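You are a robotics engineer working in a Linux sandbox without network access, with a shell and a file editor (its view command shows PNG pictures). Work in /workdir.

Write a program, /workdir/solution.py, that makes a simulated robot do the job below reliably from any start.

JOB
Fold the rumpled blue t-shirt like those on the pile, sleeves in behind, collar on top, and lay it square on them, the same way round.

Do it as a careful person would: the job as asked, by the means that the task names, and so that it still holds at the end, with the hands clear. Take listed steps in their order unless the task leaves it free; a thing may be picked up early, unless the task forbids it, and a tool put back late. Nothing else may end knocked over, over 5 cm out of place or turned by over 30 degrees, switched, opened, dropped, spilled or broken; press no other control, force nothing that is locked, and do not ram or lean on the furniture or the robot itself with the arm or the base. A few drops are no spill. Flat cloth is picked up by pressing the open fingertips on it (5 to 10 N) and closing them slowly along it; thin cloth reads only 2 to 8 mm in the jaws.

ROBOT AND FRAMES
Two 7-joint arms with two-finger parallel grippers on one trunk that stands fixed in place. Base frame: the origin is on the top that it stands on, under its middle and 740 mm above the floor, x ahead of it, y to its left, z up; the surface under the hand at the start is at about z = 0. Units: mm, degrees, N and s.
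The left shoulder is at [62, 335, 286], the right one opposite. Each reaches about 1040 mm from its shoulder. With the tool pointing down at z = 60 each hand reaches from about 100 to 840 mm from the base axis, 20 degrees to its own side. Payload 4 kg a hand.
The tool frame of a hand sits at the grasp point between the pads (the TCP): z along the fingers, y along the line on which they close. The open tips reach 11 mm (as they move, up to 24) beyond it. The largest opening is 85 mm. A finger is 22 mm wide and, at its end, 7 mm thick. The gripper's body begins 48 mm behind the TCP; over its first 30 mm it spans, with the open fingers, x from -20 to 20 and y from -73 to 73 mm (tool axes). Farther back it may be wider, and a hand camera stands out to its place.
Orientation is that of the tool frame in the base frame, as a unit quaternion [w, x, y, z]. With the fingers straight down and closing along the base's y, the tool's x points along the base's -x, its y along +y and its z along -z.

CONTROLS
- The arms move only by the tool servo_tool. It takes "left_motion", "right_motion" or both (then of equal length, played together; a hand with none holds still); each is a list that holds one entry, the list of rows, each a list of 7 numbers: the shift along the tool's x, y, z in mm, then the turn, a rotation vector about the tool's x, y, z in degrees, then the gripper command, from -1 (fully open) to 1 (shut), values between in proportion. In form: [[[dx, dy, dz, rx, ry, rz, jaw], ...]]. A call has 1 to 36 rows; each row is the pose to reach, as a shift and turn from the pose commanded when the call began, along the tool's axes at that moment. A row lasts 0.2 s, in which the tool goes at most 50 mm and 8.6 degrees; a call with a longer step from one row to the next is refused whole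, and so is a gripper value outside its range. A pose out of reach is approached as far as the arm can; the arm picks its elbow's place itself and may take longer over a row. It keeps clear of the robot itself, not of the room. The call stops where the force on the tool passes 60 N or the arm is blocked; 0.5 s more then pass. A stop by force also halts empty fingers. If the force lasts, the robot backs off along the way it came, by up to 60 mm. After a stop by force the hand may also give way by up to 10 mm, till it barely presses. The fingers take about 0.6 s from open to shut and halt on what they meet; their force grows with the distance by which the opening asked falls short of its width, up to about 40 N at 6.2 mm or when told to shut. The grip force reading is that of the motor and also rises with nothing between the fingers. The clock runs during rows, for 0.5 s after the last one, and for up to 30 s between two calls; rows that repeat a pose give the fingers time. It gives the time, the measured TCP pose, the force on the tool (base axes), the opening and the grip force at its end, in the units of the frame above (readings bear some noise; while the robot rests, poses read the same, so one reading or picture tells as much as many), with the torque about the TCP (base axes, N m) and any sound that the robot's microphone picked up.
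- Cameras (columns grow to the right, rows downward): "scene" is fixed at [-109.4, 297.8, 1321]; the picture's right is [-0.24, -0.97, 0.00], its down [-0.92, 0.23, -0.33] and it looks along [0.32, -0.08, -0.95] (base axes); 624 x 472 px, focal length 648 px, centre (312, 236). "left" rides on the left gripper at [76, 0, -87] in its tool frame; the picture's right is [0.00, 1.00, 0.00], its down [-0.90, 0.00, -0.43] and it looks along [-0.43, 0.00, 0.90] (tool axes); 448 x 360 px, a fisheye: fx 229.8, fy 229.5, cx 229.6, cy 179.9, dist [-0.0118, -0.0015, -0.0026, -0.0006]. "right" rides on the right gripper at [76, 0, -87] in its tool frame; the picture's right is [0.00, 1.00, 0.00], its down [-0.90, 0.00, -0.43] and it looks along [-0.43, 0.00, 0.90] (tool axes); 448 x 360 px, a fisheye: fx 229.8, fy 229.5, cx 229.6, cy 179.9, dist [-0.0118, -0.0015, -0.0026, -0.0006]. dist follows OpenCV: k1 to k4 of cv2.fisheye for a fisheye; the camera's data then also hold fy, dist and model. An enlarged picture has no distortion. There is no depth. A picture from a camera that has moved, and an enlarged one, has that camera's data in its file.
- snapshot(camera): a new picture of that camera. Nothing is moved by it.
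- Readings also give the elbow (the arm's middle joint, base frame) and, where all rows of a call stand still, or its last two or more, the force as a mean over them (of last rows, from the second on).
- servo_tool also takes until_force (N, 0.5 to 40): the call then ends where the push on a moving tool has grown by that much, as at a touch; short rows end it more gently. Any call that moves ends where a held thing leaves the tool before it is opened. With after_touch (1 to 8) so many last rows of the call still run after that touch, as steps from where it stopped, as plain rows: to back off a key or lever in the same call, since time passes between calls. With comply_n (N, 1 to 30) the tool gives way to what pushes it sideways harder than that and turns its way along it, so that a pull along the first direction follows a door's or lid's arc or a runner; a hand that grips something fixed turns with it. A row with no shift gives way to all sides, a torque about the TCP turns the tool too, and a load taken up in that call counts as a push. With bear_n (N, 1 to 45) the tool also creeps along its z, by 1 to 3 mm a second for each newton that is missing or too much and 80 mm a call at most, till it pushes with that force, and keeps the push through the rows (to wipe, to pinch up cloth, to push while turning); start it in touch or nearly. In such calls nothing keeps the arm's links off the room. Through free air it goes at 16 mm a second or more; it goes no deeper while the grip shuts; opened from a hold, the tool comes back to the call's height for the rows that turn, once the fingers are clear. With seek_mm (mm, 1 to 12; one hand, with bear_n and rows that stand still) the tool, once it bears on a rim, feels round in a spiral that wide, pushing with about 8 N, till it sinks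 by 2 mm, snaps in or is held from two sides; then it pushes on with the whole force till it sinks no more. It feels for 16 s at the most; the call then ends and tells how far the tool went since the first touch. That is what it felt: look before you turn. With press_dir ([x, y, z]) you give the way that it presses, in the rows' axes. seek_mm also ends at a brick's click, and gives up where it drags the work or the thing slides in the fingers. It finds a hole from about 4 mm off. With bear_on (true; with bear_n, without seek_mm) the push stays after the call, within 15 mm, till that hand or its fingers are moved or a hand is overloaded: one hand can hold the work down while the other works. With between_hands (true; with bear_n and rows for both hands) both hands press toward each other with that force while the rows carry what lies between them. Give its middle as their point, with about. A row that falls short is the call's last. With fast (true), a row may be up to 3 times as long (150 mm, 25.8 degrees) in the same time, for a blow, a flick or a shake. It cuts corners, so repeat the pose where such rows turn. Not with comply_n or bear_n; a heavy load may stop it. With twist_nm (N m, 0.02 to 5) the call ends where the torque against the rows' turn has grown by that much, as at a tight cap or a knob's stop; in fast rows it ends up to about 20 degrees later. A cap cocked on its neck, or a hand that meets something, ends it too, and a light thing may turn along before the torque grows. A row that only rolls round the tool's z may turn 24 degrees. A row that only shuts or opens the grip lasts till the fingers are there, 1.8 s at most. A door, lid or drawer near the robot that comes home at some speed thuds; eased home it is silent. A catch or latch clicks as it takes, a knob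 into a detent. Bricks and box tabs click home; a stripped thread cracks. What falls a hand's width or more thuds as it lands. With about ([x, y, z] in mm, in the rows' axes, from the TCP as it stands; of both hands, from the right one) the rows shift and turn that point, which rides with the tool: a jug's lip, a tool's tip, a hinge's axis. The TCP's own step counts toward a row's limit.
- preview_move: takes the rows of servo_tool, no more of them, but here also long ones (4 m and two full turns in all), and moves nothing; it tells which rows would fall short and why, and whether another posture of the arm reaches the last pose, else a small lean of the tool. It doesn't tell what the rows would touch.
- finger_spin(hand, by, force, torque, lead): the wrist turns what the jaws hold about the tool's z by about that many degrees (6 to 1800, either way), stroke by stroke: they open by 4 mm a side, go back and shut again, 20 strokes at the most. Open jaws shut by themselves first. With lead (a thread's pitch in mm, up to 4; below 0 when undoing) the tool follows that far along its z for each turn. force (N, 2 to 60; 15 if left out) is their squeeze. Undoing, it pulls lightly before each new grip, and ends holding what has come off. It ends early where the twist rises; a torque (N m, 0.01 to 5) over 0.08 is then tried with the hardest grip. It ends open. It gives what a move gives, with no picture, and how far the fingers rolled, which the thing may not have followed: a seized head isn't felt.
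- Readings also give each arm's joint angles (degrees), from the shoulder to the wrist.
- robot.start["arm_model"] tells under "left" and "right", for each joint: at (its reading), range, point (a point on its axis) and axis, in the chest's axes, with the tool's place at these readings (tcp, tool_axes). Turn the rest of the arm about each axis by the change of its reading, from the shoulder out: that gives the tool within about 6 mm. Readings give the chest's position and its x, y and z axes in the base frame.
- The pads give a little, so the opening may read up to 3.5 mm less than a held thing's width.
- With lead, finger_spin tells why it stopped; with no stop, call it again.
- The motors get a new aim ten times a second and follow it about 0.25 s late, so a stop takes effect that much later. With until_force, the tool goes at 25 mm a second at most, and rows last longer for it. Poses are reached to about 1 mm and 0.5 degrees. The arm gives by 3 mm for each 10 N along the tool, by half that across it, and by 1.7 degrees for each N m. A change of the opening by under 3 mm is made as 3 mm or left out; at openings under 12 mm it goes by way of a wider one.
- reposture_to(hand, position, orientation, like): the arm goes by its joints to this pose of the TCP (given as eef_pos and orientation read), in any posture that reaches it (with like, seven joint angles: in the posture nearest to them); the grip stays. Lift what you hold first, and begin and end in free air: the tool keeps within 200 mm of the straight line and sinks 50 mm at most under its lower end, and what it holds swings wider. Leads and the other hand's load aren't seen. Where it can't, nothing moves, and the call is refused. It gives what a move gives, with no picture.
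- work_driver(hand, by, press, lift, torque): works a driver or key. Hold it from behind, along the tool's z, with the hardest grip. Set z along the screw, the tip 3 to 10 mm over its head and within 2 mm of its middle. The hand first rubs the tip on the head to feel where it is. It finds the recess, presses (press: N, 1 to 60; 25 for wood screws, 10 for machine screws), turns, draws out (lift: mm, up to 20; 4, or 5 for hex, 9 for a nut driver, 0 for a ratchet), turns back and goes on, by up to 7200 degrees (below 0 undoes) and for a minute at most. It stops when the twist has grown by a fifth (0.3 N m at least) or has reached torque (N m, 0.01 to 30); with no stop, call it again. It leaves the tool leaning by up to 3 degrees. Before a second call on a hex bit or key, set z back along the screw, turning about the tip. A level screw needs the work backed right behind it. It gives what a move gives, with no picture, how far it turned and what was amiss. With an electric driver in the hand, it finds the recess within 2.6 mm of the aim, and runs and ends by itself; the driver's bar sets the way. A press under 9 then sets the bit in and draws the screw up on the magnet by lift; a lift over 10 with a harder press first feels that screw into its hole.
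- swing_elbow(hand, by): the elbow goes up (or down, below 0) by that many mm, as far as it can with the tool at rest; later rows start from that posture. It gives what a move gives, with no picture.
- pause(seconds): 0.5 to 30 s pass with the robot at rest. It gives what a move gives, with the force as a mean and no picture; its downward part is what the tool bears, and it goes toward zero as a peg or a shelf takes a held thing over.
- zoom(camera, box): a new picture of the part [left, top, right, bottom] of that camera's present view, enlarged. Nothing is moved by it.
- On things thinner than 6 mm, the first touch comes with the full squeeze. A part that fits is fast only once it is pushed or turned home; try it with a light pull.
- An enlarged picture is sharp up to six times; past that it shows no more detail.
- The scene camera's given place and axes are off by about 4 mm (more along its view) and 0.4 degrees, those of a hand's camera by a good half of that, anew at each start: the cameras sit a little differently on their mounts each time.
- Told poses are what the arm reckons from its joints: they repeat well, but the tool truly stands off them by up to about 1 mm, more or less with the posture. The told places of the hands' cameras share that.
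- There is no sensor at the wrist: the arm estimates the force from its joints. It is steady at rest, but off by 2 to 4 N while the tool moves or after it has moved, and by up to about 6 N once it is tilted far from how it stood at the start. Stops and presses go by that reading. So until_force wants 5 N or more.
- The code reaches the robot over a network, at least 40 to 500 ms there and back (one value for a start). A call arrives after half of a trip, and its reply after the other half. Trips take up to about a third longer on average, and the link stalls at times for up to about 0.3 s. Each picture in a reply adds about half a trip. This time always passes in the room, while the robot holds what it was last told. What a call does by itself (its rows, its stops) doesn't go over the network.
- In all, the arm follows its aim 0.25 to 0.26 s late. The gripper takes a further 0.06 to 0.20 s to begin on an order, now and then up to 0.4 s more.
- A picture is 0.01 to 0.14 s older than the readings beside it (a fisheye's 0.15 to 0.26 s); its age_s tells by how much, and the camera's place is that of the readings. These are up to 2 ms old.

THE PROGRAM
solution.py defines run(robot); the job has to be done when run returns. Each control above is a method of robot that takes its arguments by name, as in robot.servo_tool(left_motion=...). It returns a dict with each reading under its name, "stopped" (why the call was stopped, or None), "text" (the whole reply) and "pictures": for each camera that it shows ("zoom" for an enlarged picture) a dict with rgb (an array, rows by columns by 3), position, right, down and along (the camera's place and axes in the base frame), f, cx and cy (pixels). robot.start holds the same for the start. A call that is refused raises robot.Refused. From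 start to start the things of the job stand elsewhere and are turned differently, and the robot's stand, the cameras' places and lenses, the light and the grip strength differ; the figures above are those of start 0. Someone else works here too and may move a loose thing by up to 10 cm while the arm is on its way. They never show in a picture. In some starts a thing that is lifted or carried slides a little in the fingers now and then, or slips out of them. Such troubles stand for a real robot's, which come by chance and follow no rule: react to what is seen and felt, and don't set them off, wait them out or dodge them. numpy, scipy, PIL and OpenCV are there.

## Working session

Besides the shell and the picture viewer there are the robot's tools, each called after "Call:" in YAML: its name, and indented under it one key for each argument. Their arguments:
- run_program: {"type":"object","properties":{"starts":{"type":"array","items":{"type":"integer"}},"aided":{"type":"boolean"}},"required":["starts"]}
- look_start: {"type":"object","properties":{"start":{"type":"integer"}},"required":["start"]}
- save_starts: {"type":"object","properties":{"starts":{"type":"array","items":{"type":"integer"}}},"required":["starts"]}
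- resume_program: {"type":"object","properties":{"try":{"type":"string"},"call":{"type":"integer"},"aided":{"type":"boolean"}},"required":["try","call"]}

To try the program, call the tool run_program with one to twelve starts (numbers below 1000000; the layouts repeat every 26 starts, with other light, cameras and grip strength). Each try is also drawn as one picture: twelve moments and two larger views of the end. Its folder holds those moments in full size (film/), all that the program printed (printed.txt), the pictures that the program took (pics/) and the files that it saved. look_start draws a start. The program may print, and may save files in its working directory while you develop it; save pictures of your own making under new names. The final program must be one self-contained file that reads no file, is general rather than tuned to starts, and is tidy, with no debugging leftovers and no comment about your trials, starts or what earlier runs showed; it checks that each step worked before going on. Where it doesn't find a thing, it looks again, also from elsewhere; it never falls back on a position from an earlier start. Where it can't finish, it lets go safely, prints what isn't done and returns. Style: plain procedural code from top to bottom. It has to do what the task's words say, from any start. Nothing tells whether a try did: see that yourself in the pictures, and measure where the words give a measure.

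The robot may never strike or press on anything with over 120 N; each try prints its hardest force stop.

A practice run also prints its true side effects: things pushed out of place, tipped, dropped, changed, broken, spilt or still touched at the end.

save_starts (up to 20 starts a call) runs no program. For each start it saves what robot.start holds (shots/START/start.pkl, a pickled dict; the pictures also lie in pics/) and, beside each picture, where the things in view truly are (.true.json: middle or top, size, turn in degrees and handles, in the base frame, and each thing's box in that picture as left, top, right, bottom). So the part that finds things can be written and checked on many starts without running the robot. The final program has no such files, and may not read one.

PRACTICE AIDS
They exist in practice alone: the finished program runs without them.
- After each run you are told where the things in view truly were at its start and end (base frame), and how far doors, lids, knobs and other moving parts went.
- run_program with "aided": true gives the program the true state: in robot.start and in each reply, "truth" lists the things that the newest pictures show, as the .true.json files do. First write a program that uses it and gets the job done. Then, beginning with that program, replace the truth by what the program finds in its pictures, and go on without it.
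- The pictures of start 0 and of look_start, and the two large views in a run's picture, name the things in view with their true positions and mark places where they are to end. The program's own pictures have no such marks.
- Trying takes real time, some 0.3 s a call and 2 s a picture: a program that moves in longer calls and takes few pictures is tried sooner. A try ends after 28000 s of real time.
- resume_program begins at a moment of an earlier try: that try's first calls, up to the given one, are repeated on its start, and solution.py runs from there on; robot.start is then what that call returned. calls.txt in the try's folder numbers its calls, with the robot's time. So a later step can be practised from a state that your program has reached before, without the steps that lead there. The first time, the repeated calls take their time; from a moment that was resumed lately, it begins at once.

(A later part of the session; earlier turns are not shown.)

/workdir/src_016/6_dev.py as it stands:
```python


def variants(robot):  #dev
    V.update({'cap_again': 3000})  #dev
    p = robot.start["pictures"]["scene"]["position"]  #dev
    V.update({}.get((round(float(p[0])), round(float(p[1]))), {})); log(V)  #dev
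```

```bash
cd /workdir; cat src/5_job.py src/6_dev.py; cat mk.sh
```

```text
# ------------------------------------------------------------------ the steps of the job

def glance(stands):
    """Pictures from hands at (degrees outward, radius, yaw outward)."""
    move(leg({hand: aim(rig["base"][hand] + radius * turn(out * OUTWARD[hand]), LOOK_Z, yaw * OUTWARD[hand], OPEN, 0j)
              for hand, (out, radius, yaw) in stands.items()}, 100), leg({}, rows=2))
    return [photo(hand) for hand in stands]


def survey():
    """Find the table, the bench beside it, the pile and roughly the shirt."""
    unwind(0)
    pictures = []
    for out, radius in ((30, 380), (-15, 380), (75, 380), (160, 330)):
        if "pile" in world:
            break
        pictures += glance(dict.fromkeys(HANDS, (out, radius, out)))
        if out < 75:
            continue
        for hand in HANDS:
            if out < 90 and rig["dazzled"][OTHER[hand]] and not rig["dazzled"][hand]:
                pictures += glance({hand: (-65, 560, 0)})
        clear = [picture for picture in pictures if not glaring(picture)]
        views = [plan_view(picture, 0) for picture in (clear if len(clear) > 3 else pictures)]
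        world["table"] = find_table(views)
        world["on_table"] = inside(world["table"], PLAN) > 0
        world["bench"] = find_bench([plan_view(picture, BENCH_Z) for picture in clear or pictures])
        log("table", fr(world["table"][0]), ri(world["table"][1:]), "bench", fr(world["bench"][0]), ri(world["bench"][1:]))  #dev
        cloth = np.any([view["cloth"] for view in views], axis=0) & world["on_table"]
        printed = np.any([opened(view["print"], 3) for view in views], axis=0) & world["on_table"]
        for centre in patches(printed) + (patches(opened(cloth, 21)) if out > 90 else []):
            if "pile" not in world:
                locate_pile(centre)
    if "pile" not in world:
        raise RuntimeError("I can't find the pile")
    loose = opened(cloth & (inside(pile_box(), PLAN) < -40), 21)
    if not loose.any():
        raise RuntimeError("I can't find the shirt")
    return PLAN[loose]


def locate_pile(centre):
    for _ in range(2):
        frame = find_pile(view_of(centre + 230 * turn(np.arange(0, 360, 45)), PILE_Z - 5), centre)
        if frame:
            world["pile"] = frame
            if abs(pile_box()[0][0] - centre) < 60:
                return
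            centre = pile_box()[0][0]


def ring(points, margin=30):
    """A few points round a set of points."""
    ways = turn(np.arange(0, 360, 30))
    return points[np.argmax((points / ways[:, None]).real, axis=1)] + margin * ways


def see_shirt(points):
    """A view of the loose shirt, which is expected at points, with its yoke and its chest where they show."""
    for _ in range(3):
        view = find_shirt(view_of(ring(points)))
        if view["pile_moved"]:
            log("PILE MOVED")  #dev
            locate_pile(pile_box()[0][0])
            view = find_shirt(view)
        if not view["shirt"].any():
            points = PLAN[world["on_table"] & (PLAN.real > 50) & (room(PLAN) > 100)]
            continue
        view["yoke"], view["edges"] = find_yoke(view)
        view["chest"] = find_print(view, view["shirt"])
        if view["yoke"] or view["chest"]:
            points = place(view["yoke"], top_edge(np.linspace(-250, 250, 9))) if view["yoke"] else place(view["chest"], mesh([-200, -WAIST_LINE], [-230, 230]))
            if sample(view["seen"], points).all():
                break
            continue
        cut = ndimage.binary_dilation(view["shirt"]) & ~view["seen"] & world["on_table"]
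        if cut.sum() * CELL < 200:
            break
        points = np.r_[PLAN[view["shirt"]], PLAN[cut] + 0.3 * (PLAN[cut] - PLAN[view["shirt"]].mean())]
    return view


def take_heap(view):
    """Take a heap by its top. Tells the hand."""
    eye = complex(*view["eye"][:2])
    centre = eye + 0.9 * (PLAN[view["shirt"]].mean() - eye)
    hand = min(HANDS, key=lambda h: strain(h, centre, 190) + 15 * (h == sleeve_hand()))
    log("heap", hand, ri(centre))  #dev
    move(leg({hand: aim(centre, 240, heading(hand, centre), OPEN, 0j), OTHER[hand]: rest(OTHER[hand])}, 100),
         leg({hand: aim(z=130)}, 60), leg({hand: aim(z=72)}, 25), leg({hand: aim(gap=20)}, rows=2), leg({hand: aim(gap=SHUT)}))
    check_hold(hand)
    return hand


def corner_for(hand, view, target=None):
    """The cost and the place of pinching a corner of the shirt: near target, or else far out."""
    cloth = view["shirt"] | ~view["known"]
    depth = depth_in(cloth)
    rim = PLAN[view["shirt"] & (depth > 12) & (depth < 16)]
    if not len(rim):
        rim = PLAN[view["shirt"]]
    out = abs(rim - PLAN[view["shirt"]].mean())
    cost = 0.3 * (out.max() - out) if target is None else 1.5 * abs(rim - target)
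    cost += 500 * sample(ndimage.uniform_filter(cloth.astype(np.float32), 45), rim)
    cost += 5 * crowding(rim, 25) + 3 * hindrance(rim, 15) + 2 * strain(hand, rim, 250, 750)
    cost += sum(3 * over(60, abs(rim - point)) for point in world["missed"][-3:])
    return cost.min(), rim[np.argmin(cost)]


def take_corner(view, hand, point):
    """Pinch the shirt at a point by its outline."""
    world["missed"].append(point)
    move(leg({OTHER[hand]: rest(OTHER[hand])}, 100))
    pinch({hand: point}, {hand: any_closing(hand, point, 1j * (point - PLAN[view["shirt"]].mean()))})
    world["missed"].pop()


def trail(holder, top, first=()):
    """Hang the shirt from one hand and lay its lowest part on the table.

    Tells the tip of that tail, the way in which it was drawn, and the length that hung.
    """
    taker, run, sink = OTHER[holder], 430, 310

    def cost(frame):
        total = sum(crowding(place(frame, s), 120) for s in (30, 110, 190)) + crowding(place(frame, 300), 60) + crowding(place(frame, run), 20) / 2
        total = total + 3 * sum(strain(taker, place(frame, s), 300, 690) for s in (20, 190)) + sum(by_bench(place(frame, s), 90) for s in (0, run)) / 2
        total = total + 3 * sum(strain(holder, place(frame, s), 250, 720) for s in (0, run / 2, run))
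        total = total + 3 * clash({taker: place(frame, 190), holder: place(frame, run)})
        return total + 0.1 * abs(place(frame, run) - rig["base"][holder]) + 0.1 * abs(frame[0] - rig["base"][taker]) + 0.03 * abs(frame[0] - spot(holder))

    frame, worst = best_frame(cost)
    log("trail", holder, fr(frame), "cost %.0f" % worst)  #dev
    rig["busy"] = place(frame, np.array([0, run / 2, run]))
    _, stand = look(place(frame, mesh([-70, 260], [-110, 110])), hands=[taker])
    start = frame[0]
    legs = [*first, leg({holder: aim(z=max(rig["state"][holder][2], 200))}, 60),
            leg({holder: aim(start, min(top + 80, 800), heading(holder, start), lean=0j), taker: stand}, 80), leg({}, rows=2)]
    for _ in range(3):
        move(*legs, *[leg({holder: aim(place(frame, share * run), top - share * sink)}, 55) for share in (0, 0.25, 0.5, 0.75, 1)])
        check_hold(holder)
        points = local(frame, PLAN[find_shirt(plan_view(photo(taker)))["shirt"]])
        points = points[(abs(points.imag) < 200) & (points.real > -200)]
        landing = np.min(points.real, initial=run)
        length = top - landing * sink / run
        log("tail top %.0f landing %.0f" % (top, landing))  #dev
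        if landing < -50 and top < 700:
            top = min(top + 250, 790)
        elif landing > 220:
            top = max(length + 50 if landing < 330 else top - 230, sink + 90)
        else:
            tip = points[np.argmin(points.real)]
            return place(frame, points[abs(points - tip) < 32].mean()), frame[1], length
        legs = [leg({holder: aim(start, min(top + 60, 800))}, 80), leg({}, rows=2)]
    raise RuntimeError("no tail of the shirt shows on the table")


def tauten(grips, most):
    """Draw the hands apart till the cloth between them pulls. Tells the grips, as far apart as they then are."""
    span = abs(spot("left") - spot("right"))
    move(pair_leg(spanned(spots(), span + most), rig["state"]["left"][2], 5), until_force=6)
    check_hold(*HANDS)
    log("taut %.0f from %.0f, grips %.0f" % (abs(spot("left") - spot("right")) - 5, span, abs(grips["left"] - grips["right"])))  #dev
    return spanned(grips, abs(spot("left") - spot("right")) - 5)


def lift(shift, z):
    """Raise what both hands have pinched, toward the bulk of the cloth."""
    move(leg(both(z=60), 35), pair_leg({hand: spot(hand) + shift for hand in HANDS}, z, 60))
    check_hold(*HANDS)


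def carry(*legs):
    """Move the hanging shirt and let it come to rest."""
    move(*legs, leg({}, rows=3))
    check_hold(*HANDS)
    photo("scene")  #dev


def laying(frame, grips, path):
    """Legs that take the grips through a path of (offset in the frame, z)."""
    return [pair_leg(placed(frame, grips, offset), z) for offset, z in path]


def lay(legs):
    move(*legs, leg(both(gap=36), rows=2))
    draw_out(HANDS)


def plan_spread(half, sleeve):
    """Where to lay a shirt that hangs by a sleeve and a hem corner, so that its shoulders or its free sleeve can be taken.

    Tells the cost, the frame of the held line at the end, and each hand's side in it.
    """
    landmarks = np.array([-110 + 344j, -239 + 280j, -330 + 166j, -363 + 24j, -150 + 310j, -345 + 75j, -370 - 160j])

    def cost(frame, side):
        grips = apart(side * half)
        total = 1.5 * path_cost(frame, grips, [-SPREAD_RUN], [-180, 0])
        total = total + sum(overhang(point, 0) for point in placed(frame, grips).values())
        total = total + sum(2 * overhang(place(frame, point), most) for most, points in
                            ((-100, [0]), (0, [-200j, 200j]), (150, mesh([-380], [-250, 250])), (150, mesh([-SPREAD_RUN], [-130, 130]))) for point in points)
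        total = total + swept_cost(frame, -SPREAD_RUN, 0, half, 85) + 120 * over(frame[1].real)
        for hand in HANDS:
            *neck, one, other, tip = (place(frame, point) for point in (landmarks if side * OUTWARD[hand] > 0 else landmarks.conj()))
            bad = sum(crowding(point, 45) for point in neck) + hindrance(one, 25) + hindrance(other, 25) + 2 * either_way(one, other, 280, 720)
            bad = bad + V.get("tipw", 1) * (crowding(tip, 50) + by_bench(tip, 25))
            total = total + (1.0 if hand == sleeve else 0.15) * np.minimum(bad, 250 + 0.1 * bad)
        return total

    (frame, worst), side = min(((best_frame(lambda f: cost(f, side)), side) for side in (1, -1)), key=lambda option: option[0][1])
    return worst, frame, side


def spread(hang, sleeve):
    """Draw the shirt taut between the hands and lay it down. Tells the stage and where it lies."""
    worst, frame, side = plan_spread(hang / 2, sleeve)
    log("spread", sleeve, fr(frame), side, "cost %.0f" % worst); V["sleeve"] = sleeve  #dev
    slack, wider = (placed(frame, apart(side * span / 2), 170 - SPREAD_RUN) for span in (hang - 170, hang - 110))
    low = min(HANDS, key=lambda hand: rig["state"][hand][2])
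    move(leg({low: aim(z=150)}, 60), leg({hand: aim(point, 560, heading(hand, point)) for hand, point in slack.items()}, 70, paired=True),
         pair_leg(wider, 560, 30))
    check_hold(*HANDS)
    grips = tauten(apart(side), 190)
    photo("scene")  #dev
    lay(laying(frame, grips, ((-SPREAD_RUN, 510), (5 - SPREAD_RUN, 470), (-SPREAD_RUN / 2, 255), (0, 40))))
    return "spread", place(frame, mesh([-420, -80], grips[sleeve].imag * np.array([1, -0.6])))


def shake_out(holder, top, sleeve, at_end=False):
    """Pass the lowest point from hand to hand till a sleeve and the far corner of the hem are held, and lay the shirt out.

    The hand named sleeve is likely to get the sleeve. The first grip is kept only if it is at an end of the shirt.
    """
    first = ()
    for attempt in range(6):
        tip, way, length = trail(holder, top, first)
        taker = OTHER[holder]
        log("tip", ri(tip), "hang %.0f" % length)  #dev
        try:
            pinch({taker: tip}, {taker: any_closing(taker, tip, 1j * way)})
        except RuntimeError:
            let_go([taker])
            first = ()
            continue
        if length > 715 - 30 * over(attempt, 1) and holds(holder) and at_end:
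            return spread(length, sleeve)
        first = [leg({holder: aim(gap=OPEN), taker: aim(z=70)}, rows=3),
                 leg({holder: aim(spot(holder) + 30 * way, max(rig["state"][holder][2] + 60, 330)), taker: aim(z=200)}, 70)]
        holder, top, at_end = taker, 790, True
    raise RuntimeError("the shirt doesn't hang out")


def shoulder_grips(view):
    """Where each hand takes a shoulder, on the table and in the frame of the shirt face up, and the cost of reaching there.

    The farther out the shoulders are taken, the flatter the shirt hangs.
    """
    pattern, up = along_line(top_edge(np.arange(NECK_HALF, WIDE_GRIP + 2.0))), face_up(view, view["yoke"])
    at = np.flatnonzero(pattern.imag > 180)[::-3]
    on_table, in_frame = view["edges"][:, at] - 13 * view["yoke"][1], pattern[at] - 13
    single = 2 * crowding(on_table, 15) + hindrance(on_table, 5)
    options = []
    for hands in (HANDS, HANDS[::-1]):
        reach = pair_cost(dict(zip(hands, (on_table[0][:, None], on_table[1]))), 230, 770) + np.add.outer(*single)
        cost = reach - 0.5 * np.add.outer(in_frame.imag, in_frame.imag)
        i, j = np.unravel_index(np.argmin(cost), cost.shape)
        grips = dict(zip(hands, (in_frame[i].conj(), in_frame[j]) if up else (in_frame[i], in_frame[j].conj())))
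        awkward = 3 * over(world["flat"][np.sign(grips["left"].imag)], 150)
        options.append((cost[i, j] + 0.25 * world["flat"][np.sign(grips["left"].imag)] + awkward,
                        dict(zip(hands, (on_table[0, i], on_table[1, j]))), grips, reach[i, j] + awkward))
    return min(options, key=lambda option: option[0])[1:]


def plan_flat(grips):
    """Where to lay the shirt flat from these grips, so that its chest shows and its waist can be taken.

    Tells the cost, the frame and how far the hands travel. With little room, the hem stays crumpled below the waist.
    """
    def cost(frame, run):
        start = grips["left"].real - run
        total = 2 * path_cost(frame, grips, [-run], [-180, 0]) + 3 * sum(overhang(point, -10) for point in placed(frame, grips).values())
        total = total + np.minimum(*(2.5 * pinch_cost(placed(frame, apart(side * 205), -WAIST_LINE), frame[1], 20)
                                     + 0.3 * world["doubled"][side] for side in (1, -1)))
        total = total + 3 * sum(crowding(place(frame, p), 15) for p in mesh([-170, -235], [-100, 0, 100]))
        total = total + 0.5 * sum(crowding(place(frame, p), 15) for p in mesh([-300, -400], [-SHIRT_HALF, 0, SHIRT_HALF]))
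        total = total + sum(overhang(place(frame, p), 90) for p in mesh([-60, start + 40], [-SHIRT_HALF, SHIRT_HALF]))
        total = total + sum(by_bench(place(frame, p), -50) for p in mesh([start - 20], [-SHIRT_HALF, 0, SHIRT_HALF]))
        total = total + 0.3 * pile_cost(frame, start, -90, SHIRT_HALF, 10) + swept_cost(frame, start - 40, -100, SHIRT_HALF, 55)
< truncated lines 290-325 >
..., FAR_LINE), SLEEVE_HALF - V.get("far", FAR_LINE)
    ways = np.arange(width + 1)
    reach = {hand: ways[abs(place(pile, grips[hand] + ways * inward) - rig["base"][hand]) < 1040].max(initial=0) for hand in HANDS}
    short = max(min(reach.values()), width - sleeve)

    def at(way, z, step=35):
        return pair_leg(spanned({hand: place(pile, grips[hand] + min(way, reach[hand]) * inward) for hand in HANDS}, span), PILE_Z + z, step)

    path = [(way, 2 * width - 27 - way) for way in sorted({width - sleeve, short, width})] + [(short, short - 27)] * int(short < width)
    return ([pair_leg(gate, width + sleeve + 30) for gate in gates(placed(pile, grips, NEAR_LINE * inward))] + [at(width - sleeve, width + sleeve + 25, 40)],
            [at(*point) for point in path + [(NARROW / 2 + 15, 40), (NARROW / 2, 25)]])


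def weigh_side(side, collar_hand):
    """The cost of laying the shirt on the pile by that side fold and with that hand at the collar."""
    grips = side_grips(side, collar_hand)
    legs, ends = sum(to_pile(world["pile"], grips), []), placed(world["pile"], grips)
    now = {hand: np.nan_to_num(goal) for hand, goal in legs[0][0].items()}
    for hand, point in spots(now).items():
        now[hand][3] = heading(hand, point) + wrist_turn(hand, point, 1j * (spots(now)["left"] - spots(now)["right"]), spin_to(spots(now), ends)[hand])
    paths, worst = rows_of(now, legs[1:])
    radii = np.array([abs(ends[hand] - rig["base"][hand]) for hand in HANDS])
    lean = sum(np.hypot(*paths[hand][-1, 5:]) for hand in HANDS)
    return worst + clash(spots(now)) + 0.4 * lean + (over(radii, 900) + 0.08 * over(radii, 600)).sum()


def side_options(frame, margin=0):
    """For each side fold and each hand at the collar: the cost of carrying from frame to the pile."""
    costs = {}
    for option, cost in world["sides"].items():
        start, end = placed(frame, side_grips(*option)), placed(world["pile"], side_grips(*option))
        for hand, spin in spin_to(start, end).items():
            cost = cost + over(abs(wrist_turn(hand, start[hand], 1j * frame[1], spin) + spin), 150)
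        costs[option] = cost + pinch_cost(start, 1j * frame[1], margin) + 0.3 * over(abs(swing(start, end)), 90)
    return costs


def waist_grips(frame, edges):
    """Where each hand takes the flat shirt on the line of the fold, and the cost of reaching there."""
    across = edges[:, None] - np.arange(SHIRT_HALF - WIDE_GRIP, 110, 8)
    in_frame = 1j * across * [[1], [-1]]
    on_table = place(frame, in_frame - WAIST_LINE)
    options = []
    for hands in (HANDS, HANDS[::-1]):
        reach = pinch_cost(dict(zip(hands, (on_table[0][:, None], on_table[1]))), frame[1], 0)
        cost = reach - 0.4 * np.add.outer(*across) + 0.25 * world["doubled"][OUTWARD[hands[0]]]
        best = np.unravel_index(np.argmin(cost), cost.shape)
        options.append((cost[best], dict(zip(hands, on_table[[0, 1], best])), dict(zip(hands, in_frame[[0, 1], best])), reach[best]))
    return min(options, key=lambda option: option[0])[1:]


def plan_doubled(grips):
    """Where to lay the doubled shirt from these grips, so that a side fold can be taken."""
    def cost(frame):
        total = path_cost(frame, grips, [70], [-100, -210, 25 - WAIST_LINE])
        total = total + 2.5 * np.minimum.reduce(list(side_options(frame, 20).values()))
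        total = total + sum(crowding(place(frame, p), 35) for p in mesh([-150, -220, -FOLD_LENGTH], [-100, 100]))
        total = total + 0.3 * sum(crowding(place(frame, p), 20) for p in (73j, -73j, *mesh([-90, -230, -FOLD_LENGTH], [-SHIRT_HALF, SHIRT_HALF])))
        total = total + 0.5 * pile_cost(frame, -FOLD_LENGTH, -20, SHIRT_HALF, 20)
        total = total + sum(overhang(place(frame, p), 70) for p in mesh([70, -FOLD_LENGTH], [-SHIRT_HALF, SHIRT_HALF]))
        return total + swept_cost(frame, -FOLD_LENGTH, 50, SHIRT_HALF, 55) + 0.1 * swept_cost(frame, -290, -100, SLEEVE_HALF, 50)

    return best_frame(cost)


def fold_length(frame, points, grips):
    """Hang the flat shirt by its waist and lay it down doubled, with its hem behind."""
    goal, worst = plan_doubled(grips)
    hang = WAIST_LINE - NARROW / 2
    log("length fold", fr(frame), ri(list(points.values())), ri(list(grips.values())), "to", fr(goal), "cost %.0f" % worst)  #dev
    pinch(points, dict.fromkeys(HANDS, frame[1]), goals=placed(goal, grips, -hang))
    lift(0, hang + 70)
    grips = tauten(grips, 40)
    carry(pair_leg(placed(goal, grips, 65), hang + 90, 55))
    lay(laying(goal, grips, ((70, hang + 35), (-hang / 2, hang / 2 - 15), (15 - hang, 25), (-hang, 20))))
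    world["laid"] = goal  #dev
    return "doubled", place(goal, mesh([20, -FOLD_LENGTH - 20], [-280, 280]))


def fold_sides(frame, length):
    """Hang the doubled shirt by one side fold and lay it on the pile with both sides behind."""
    locate_pile(pile_box()[0][0])
    costs = side_options(frame)
    side, collar_hand = min(costs, key=costs.get)
    grips = side_grips(side, collar_hand, length)
    pile = place(world["pile"], (length - FOLD_LENGTH) / 2 + V.get("along", 3)), world["pile"][1]
    log("side fold", fr(frame), side, collar_hand, "cost %.0f" % min(costs.values()), ri(list(placed(frame, grips).values())), "to", fr(pile), ri(list(placed(pile, grips).values())))  #dev
    pinch(placed(frame, grips), dict.fromkeys(HANDS, 1j * frame[1]), goals=placed(pile, grips))
    lift(-200j * side * frame[1], NEAR_LINE + SLEEVE_HALF + 40)
    grips = tauten(grips, 24)
    rig["gates"] = gates(placed(pile, grips, -1j * side * NEAR_LINE))
    there, down = to_pile(pile, grips)
    carry(*there)
    lay(down)
    return "piled", None


def put_down():
    """Lower whatever is held to a free part of the table and let go. Tells where."""
    free = PLAN[::8, ::8].ravel()
    centre = free[np.argmin(crowding(free, 260) + sum(strain(hand, free, 300, 650) for hand in HANDS))]
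    for attempt in range(4):
        try:
            if attempt or max(inside(world["bench"], point) for point in spots().values()) > -BENCH_GAP:
                move(leg({hand: aim(spot(hand) + 40 * unit(centre - spot(hand)), rig["state"][hand][2] + 40) for hand in HANDS}, 20))
            come_back()
            for hand in sorted(HANDS, key=lambda hand: (holds(hand), rig["state"][hand][2])):
                if holds(hand) and not holds(OTHER[hand]):
                    move(leg({hand: aim(z=max(rig["state"][hand][2], 700))}))
                    move(leg({OTHER[hand]: rest(OTHER[hand])}, 80), leg({hand: aim(centre, 760, heading(hand, centre), lean=0j)}, 60),
                         leg({}, rows=3), leg({hand: aim(z=120)}, 60))
                let_go([hand], NARROW)
            break
        except RuntimeError as trouble:
            print("Stopped while putting the shirt down:", trouble)
    return centre + mesh([-250, 250], [-250, 250])


def start_over(stage, view):
    """Take the shirt up where the shaking has the best chance, and shake it out.

    A sleeve tip is best, with the hand from which the later steps go well; then a corner of the hem; then any corner.
    """
    cap("again")  #dev
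    points = PLAN[view["shirt"]]
    if world.pop("heap", False) and len(points) * CELL ** 2 < HEAP_AREA and abs(points - points.mean()).max() < 230:
        holder = take_heap(view)
        return shake_out(holder, 520, OTHER[holder])
    options = []
    for (end, side), hand in product([(None, 1)] + ([] if stage == "doubled" else find_ends(view)), HANDS):
        cost, point = corner_for(hand, view, end)
        at_end, sleeve = end is not None and abs(point - end) < 70, hand if side else OTHER[hand]
        cost += world["spread"][sleeve] + (320 if not at_end else min(world["flat"][side * OUTWARD[hand]], 200) if side else 150)
        options.append((cost, hand, point, sleeve, at_end))
        log("   option", hand, end is not None and ri(end), side, ri(point), at_end, int(cost))  #dev
    _, hand, point, sleeve, at_end = min(options, key=lambda option: option[0])
    log("corner", hand, ri(point), "sleeve", sleeve, at_end)  #dev
    take_corner(view, hand, point)
    return shake_out(hand, 790, sleeve, at_end)


def next_step(stage, view):
    """Do the next step of the folding if the shirt lies right for it. Tells the new stage and where the shirt then lies, or None."""
    yoke, chest = view["yoke"], view["chest"]
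    laid = world.pop("laid", None)  #dev
    if laid: log("expected", stage, fr(laid), *[f and (ri(local(laid, f[0])), round(bearing(f[1] / laid[1]))) for f in (yoke, chest)])  #dev
    if chest and yoke and abs(chest[0] - yoke[0]) < 15:
        chest = (chest[0] + yoke[0]) / 2, unit(chest[1] + yoke[1])
    if stage == "doubled" and (chest or yoke and face_up(view, yoke)):
        frame = chest or yoke
        length, skew = cross_fold(view, frame) or (FOLD_LENGTH, 0)
        sides = side_edges(view, frame, 300)
        log("lengths %.0f skew %.1f" % (length, skew), ri(sides))  #dev
        if abs(length - FOLD_LENGTH) < V.get("tol", 15) and abs(skew) < V.get("skew", 4) and sides.min() > V.get("side2", 200):
            return fold_sides((frame[0], frame[1] * turn(skew / 2)), length)
    if stage == "flat" and chest:
        sides = side_edges(view, chest, WAIST_LINE)
        points, grips, cost = waist_grips(chest, sides)
        log("waist", ri(sides), "cost %.0f" % cost)  #dev
        if sides.min() > V.get("side1", 188) and sides.sum() > 430 and cost < 80:
            cap("l1")  #dev
            return fold_length(chest, points, grips)
    if stage != "doubled" and yoke and shoulders_clear(view):
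        points, grips, cost = shoulder_grips(view)
        log("shoulders cost %.0f" % cost, np.sign(grips["left"].imag))  #dev
        if cost < 90:
            cap("flat")  #dev
            return lay_flat(view, points, grips)
    return None


def take_off_pile():
    """Take the shirt that lies on the pile by a place in easy reach, near a shoulder. Tells the hand."""
    points = place(world["pile"], mesh(np.arange(-60, -330, -20), np.arange(-100, 101, 20)))
    costs = {hand: strain(hand, points) + 0.1 * abs(points - place(world["pile"], -70 + 100j)) + 30 * (hand != sleeve_hand()) for hand in HANDS}
    hand = min(HANDS, key=lambda h: costs[h].min())
    point = points[np.argmin(costs[hand])]
    log("off pile", hand, ri(point))  #dev
    move(leg({OTHER[hand]: rest(OTHER[hand])}, 100))
    pinch({hand: point}, {hand: any_closing(hand, point, world["pile"][1])}, PILE_Z + 12)
    move(leg({hand: aim(z=790)}, 50))
    return hand


def lies_square():
    """Whether the folded shirt lies square on the pile, with nothing sticking out."""
    points = place(pile_box()[0], mesh([-220, 220], [-180, 180]))
    for shift in (0, 150j, -150j):
        view = view_of(points + shift * world["pile"][1], PILE_Z + 17)
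        chest = find_print(view, inside(pile_box(), PLAN) > -40)
        if chest:
            break
    photo("scene")  #dev
    farthest, most = past_pile(view)
    log("final", chest and (ri(local(world["pile"], chest[0])), round(bearing(chest[1] / world["pile"][1]), 1)), "past %.0f sticks %.0f" % (farthest, most))  #dev
    hand = min(HANDS, key=lambda h: abs(spot(h) - complex(*view["eye"][:2])))  #dev
    c, r, _ = pixels(photo(hand), points, PILE_Z + 15)  #dev
    rig["robot"].zoom(camera=hand, box=[max(0, int(c.min())), max(0, int(r.min())), min(447, int(c.max())), min(359, int(r.max()))])  #dev
    rig["n"] += 1; log(" ", rig["n"], "zoom", hand)  #dev
    return bool(chest) and abs(chest[0] - world["pile"][0]) < 22 and abs(bearing(chest[1] / world["pile"][1])) < 5 and farthest < 26 and most < 16


def cap(name):  #dev
    if time.time() - rig["t0"] > V.get("cap_" + name, 1e9): raise TimeoutError("CAP")  #dev


def extra(costs):
    return {option: cost - min(costs.values()) for option, cost in costs.items()}


def weigh_hands():
    """What it costs extra to hold which side with which hand in each step, with the pile where it is."""
    world["spread"] = extra({hand: plan_spread(380, hand)[0] + 40 * (hand == "right") for hand in HANDS})
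    world["sides"] = extra({(side, hand): 12 * weigh_side(side, hand) for side in (1, -1) for hand in HANDS})
    world["doubled"] = extra({side: plan_doubled(apart(side * WIDE_GRIP))[1] for side in (1, -1)})
    world["flat"] = extra({side: plan_flat(apart(side * 218, -92))[0] for side in (1, -1)})
    log("weighed", *[{k: int(v) for k, v in world[d].items()} for d in ("spread", "sides", "doubled", "flat")])  #dev


def sleeve_hand():
    return min(HANDS, key=world["spread"].get)


def job():
    """Tells what isn't done, or None."""
    stage, points = "rumpled", survey()
    weigh_hands()
    while True:
        late = rig["reading"]["t"] > TIME_LIMIT
        try:
            if stage == "piled":
                come_back()
                if lies_square():
                    return None
                if late:
                    return "the shirt is on the pile, but doesn't lie neatly."
                cap("redo")  #dev
                stage, holder = "rumpled", take_off_pile()
                stage, points = shake_out(holder, 790, holder)
            view = see_shirt(points)
            photo("scene")  #dev
            if not view["shirt"].any():
                return "I can't find the shirt."
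            unwind(20)
            result = next_step(stage, view)
            if late and not result:
                return "the shirt isn't folded; it lies on the table."
            stage, points = result or start_over(stage, view)
        except RuntimeError as trouble:
            log("TROUBLE", trouble)  #dev
            print("Starting again:", trouble)
            stage, points = "piled" if stage == "piled" else "rumpled", put_down()
            if late:
                return "I was stopped and have let go of the shirt."


def run(robot):
    rig.update(robot=robot, reading=robot.start, state={}, sent={}, base={}, gates=[], dazzled=dict.fromkeys(HANDS, False))
    rig.update(t0=time.time(), n=0); world.clear(); variants(robot)  #dev
    world.update(heap=True, missed=[])
    for hand in HANDS:
        base = np.add(robot.start["arm_model"][hand]["point"][0], robot.start["chest position"])
        rig["base"][hand], rig["state"][hand] = complex(*base[:2]), aim(yaw=0, gap=OPEN)
        resync(hand)
    try:
        undone = job()
    except RuntimeError as trouble:
        undone = "the shirt isn't folded: %s." % trouble
    except Exception:  #dev
        log(traceback.format_exc()); undone = "EXC " + traceback.format_exc()[-100:]  #dev
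    print("Not done: " + undone if undone else "The shirt lies folded on the pile.")


def variants(robot):  #dev
    V.update({'cap_again': 4500})  #dev
    p = robot.start["pictures"]["scene"]["position"]  #dev
    V.update({}.get((round(float(p[0])), round(float(p[1]))), {})); log(V)  #dev
#!/bin/sh
cd /workdir; cat src/[1-6]_*.py > solution.py; python3 -m py_compile solution.py
```

```bash
cd /workdir; sed -n 285,330p src/5_job.py; cat tools/ed.py tools/lanes.py tools/lg.sh; ls tools; ls runs | tail -14
```

```text
        total = total + 3 * sum(crowding(place(frame, p), 15) for p in mesh([-170, -235], [-100, 0, 100]))
        total = total + 0.5 * sum(crowding(place(frame, p), 15) for p in mesh([-300, -400], [-SHIRT_HALF, 0, SHIRT_HALF]))
        total = total + sum(overhang(place(frame, p), 90) for p in mesh([-60, start + 40], [-SHIRT_HALF, SHIRT_HALF]))
        total = total + sum(by_bench(place(frame, p), -50) for p in mesh([start - 20], [-SHIRT_HALF, 0, SHIRT_HALF]))
        total = total + 0.3 * pile_cost(frame, start, -90, SHIRT_HALF, 10) + swept_cost(frame, start - 40, -100, SHIRT_HALF, 55)
        return total + 0.1 * swept_cost(frame, -290, -150, SLEEVE_HALF, 50) + 0.7 * over(FLAT_RUN, run) - 0.1 * over(run, FLAT_RUN)

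    (frame, worst), run = min(((best_frame(lambda f: cost(f, run)), run) for run in FLAT_RUN + np.array([-100, -50, 0, 80])), key=lambda option: option[0][1])
    return worst, frame, run


def lay_flat(view, points, grips):
    """Hang the shirt by its shoulders and lay it flat, face up."""
    middle, gap = sum(points.values()) / 2, 44
    closings = {hand: any_closing(hand, point, view["yoke"][1]) for hand, point in points.items()}
    shifts = {hand: closings[hand] * (unit(middle - point) / closings[hand]).real * gap / 2 for hand, point in points.items()}
    grips = {hand: point - 1j * np.sign(point.imag) * (3 + abs(shifts[hand])) for hand, point in grips.items()}
    worst, goal, run = plan_flat(grips)
    log("lay flat", fr(view["yoke"]), "up" if face_up(view, view["yoke"]) else "down", ri(list(points.values())), ri(list(grips.values())), "to", fr(goal), "cost %.0f" % worst, "run", run, "left", np.sign(grips["left"].imag))  #dev
    pinch(points, closings, goals=placed(goal, grips), gap=gap, shifts=shifts)
    lift(0.6 * (PLAN[view["shirt"]].mean() - middle), 450)
    grips = tauten(grips, 70 + over(abs(grips["left"] - grips["right"]), abs(points["left"] - points["right"])))
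    carry(pair_leg(placed(goal, grips, 0.6 * over(FLAT_RUN, run) - run), 690, 60))
    lay(laying(goal, grips, ((-run, 40 + 0.85 * run), (-run / 2, 40 + 0.42 * run), (0, 35))))
    world["laid"] = goal  #dev
    return "flat", place(goal, mesh([-120, -420], [-250, 250]))


def side_grips(side, collar_hand, length=FOLD_LENGTH):
    """The two places on a side fold by which the doubled shirt is carried; the one at the collar takes the hem too."""
    hem = 2 * length - SHIRT_LENGTH + 6
    return {collar_hand: 1j * side * NEAR_LINE - max(hem, 55) - V.get("hemgrip", 25), OTHER[collar_hand]: 1j * side * NEAR_LINE + 22 - length}


def to_pile(pile, grips):
    """The legs that carry the doubled shirt over the pile, and those that lay its far side outward and its front back over that.

    A hand that can't reach the far edge waits above while the cloth rolls out to it.
    """
    inward, span = -1j * np.sign(grips["left"].imag), abs(grips["left"] - grips["right"])
    width, sleeve = NEAR_LINE + V.get("far", FAR_LINE), SLEEVE_HALF - V.get("far", FAR_LINE)
    ways = np.arange(width + 1)
    reach = {hand: ways[abs(place(pile, grips[hand] + ways * inward) - rig["base"][hand]) < 1040].max(initial=0) for hand in HANDS}
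    short = max(min(reach.values()), width - sleeve)

    def at(way, z, step=35):
H,M,SEE,P,J=['/workdir/src/'+x for x in('1_head.py','2_move.py','3_see.py','4_plan.py','5_job.py')]
def sub(f,a,b,n=1):
    s=open(f).read(); assert s.count(a)>=1,(f,a); assert n!=1 or s.count(a)==1,(f,a,s.count(a)); open(f,'w').write(s.replace(a,b))
def cut(f,a,b,new):
    s=open(f).read(); i=s.index(a); j=s.index(b,i+1) if b else len(s); open(f,'w').write(s[:i]+new+s[j:])
# writes src/6_dev.py from a dict start -> variant
import pickle,sys
def write(base,lanes):
    T={}
    for i,v in lanes.items():
        p=pickle.load(open(f'/workdir/shots/{i}/start.pkl','rb'))['pictures']['scene']['position']; T[(round(float(p[0])),round(float(p[1])))]=v
    assert len(T)==len(lanes)
    open('/workdir/src/6_dev.py','w').write(f'''

def variants(robot):  #dev
    V.update({base!r})  #dev
    p = robot.start["pictures"]["scene"]["position"]  #dev
    V.update({T!r}.get((round(float(p[0])), round(float(p[1]))), {{}})); log(V)  #dev
''')
#!/bin/sh
r=$1; shift
for s in "$@"; do echo "=== $s"; grep -v "^  [0-9]* \(t \|snap\|zoom\)" /workdir/runs/${r}_start$s/log.txt | grep -v "^pile\|^ends\|^table\|^tail\|^{\|^Traceback\|^  File\|^    \|^trail\|^weighed\|^run\|^Timeout\|^$" | grep -v "OFF.*\[\]\|as was asked" | uniq | cut -c1-170; done
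cloth.py
dbg.py
ed.py
fake.py
feas.py
fin.py
flat.py
geo.py
hang.py
kin.py
land.py
lanes.py
lay.py
layouts.json
layouts.py
lg.sh
looks.py
mock.py
mont.py
pack.py
piles.json
plans.py
prints.json
prints.py
prints2.py
real.py
seq.py
spr.py
surv.py
tails.py
yk.py
yk2.py
016_start7
016_start9
017_start26
017_start27
017_start29
017_start31
017_start32
017_start35
017_start39
017_start46
017_start47
017_start49
017_start80
017_start88
```

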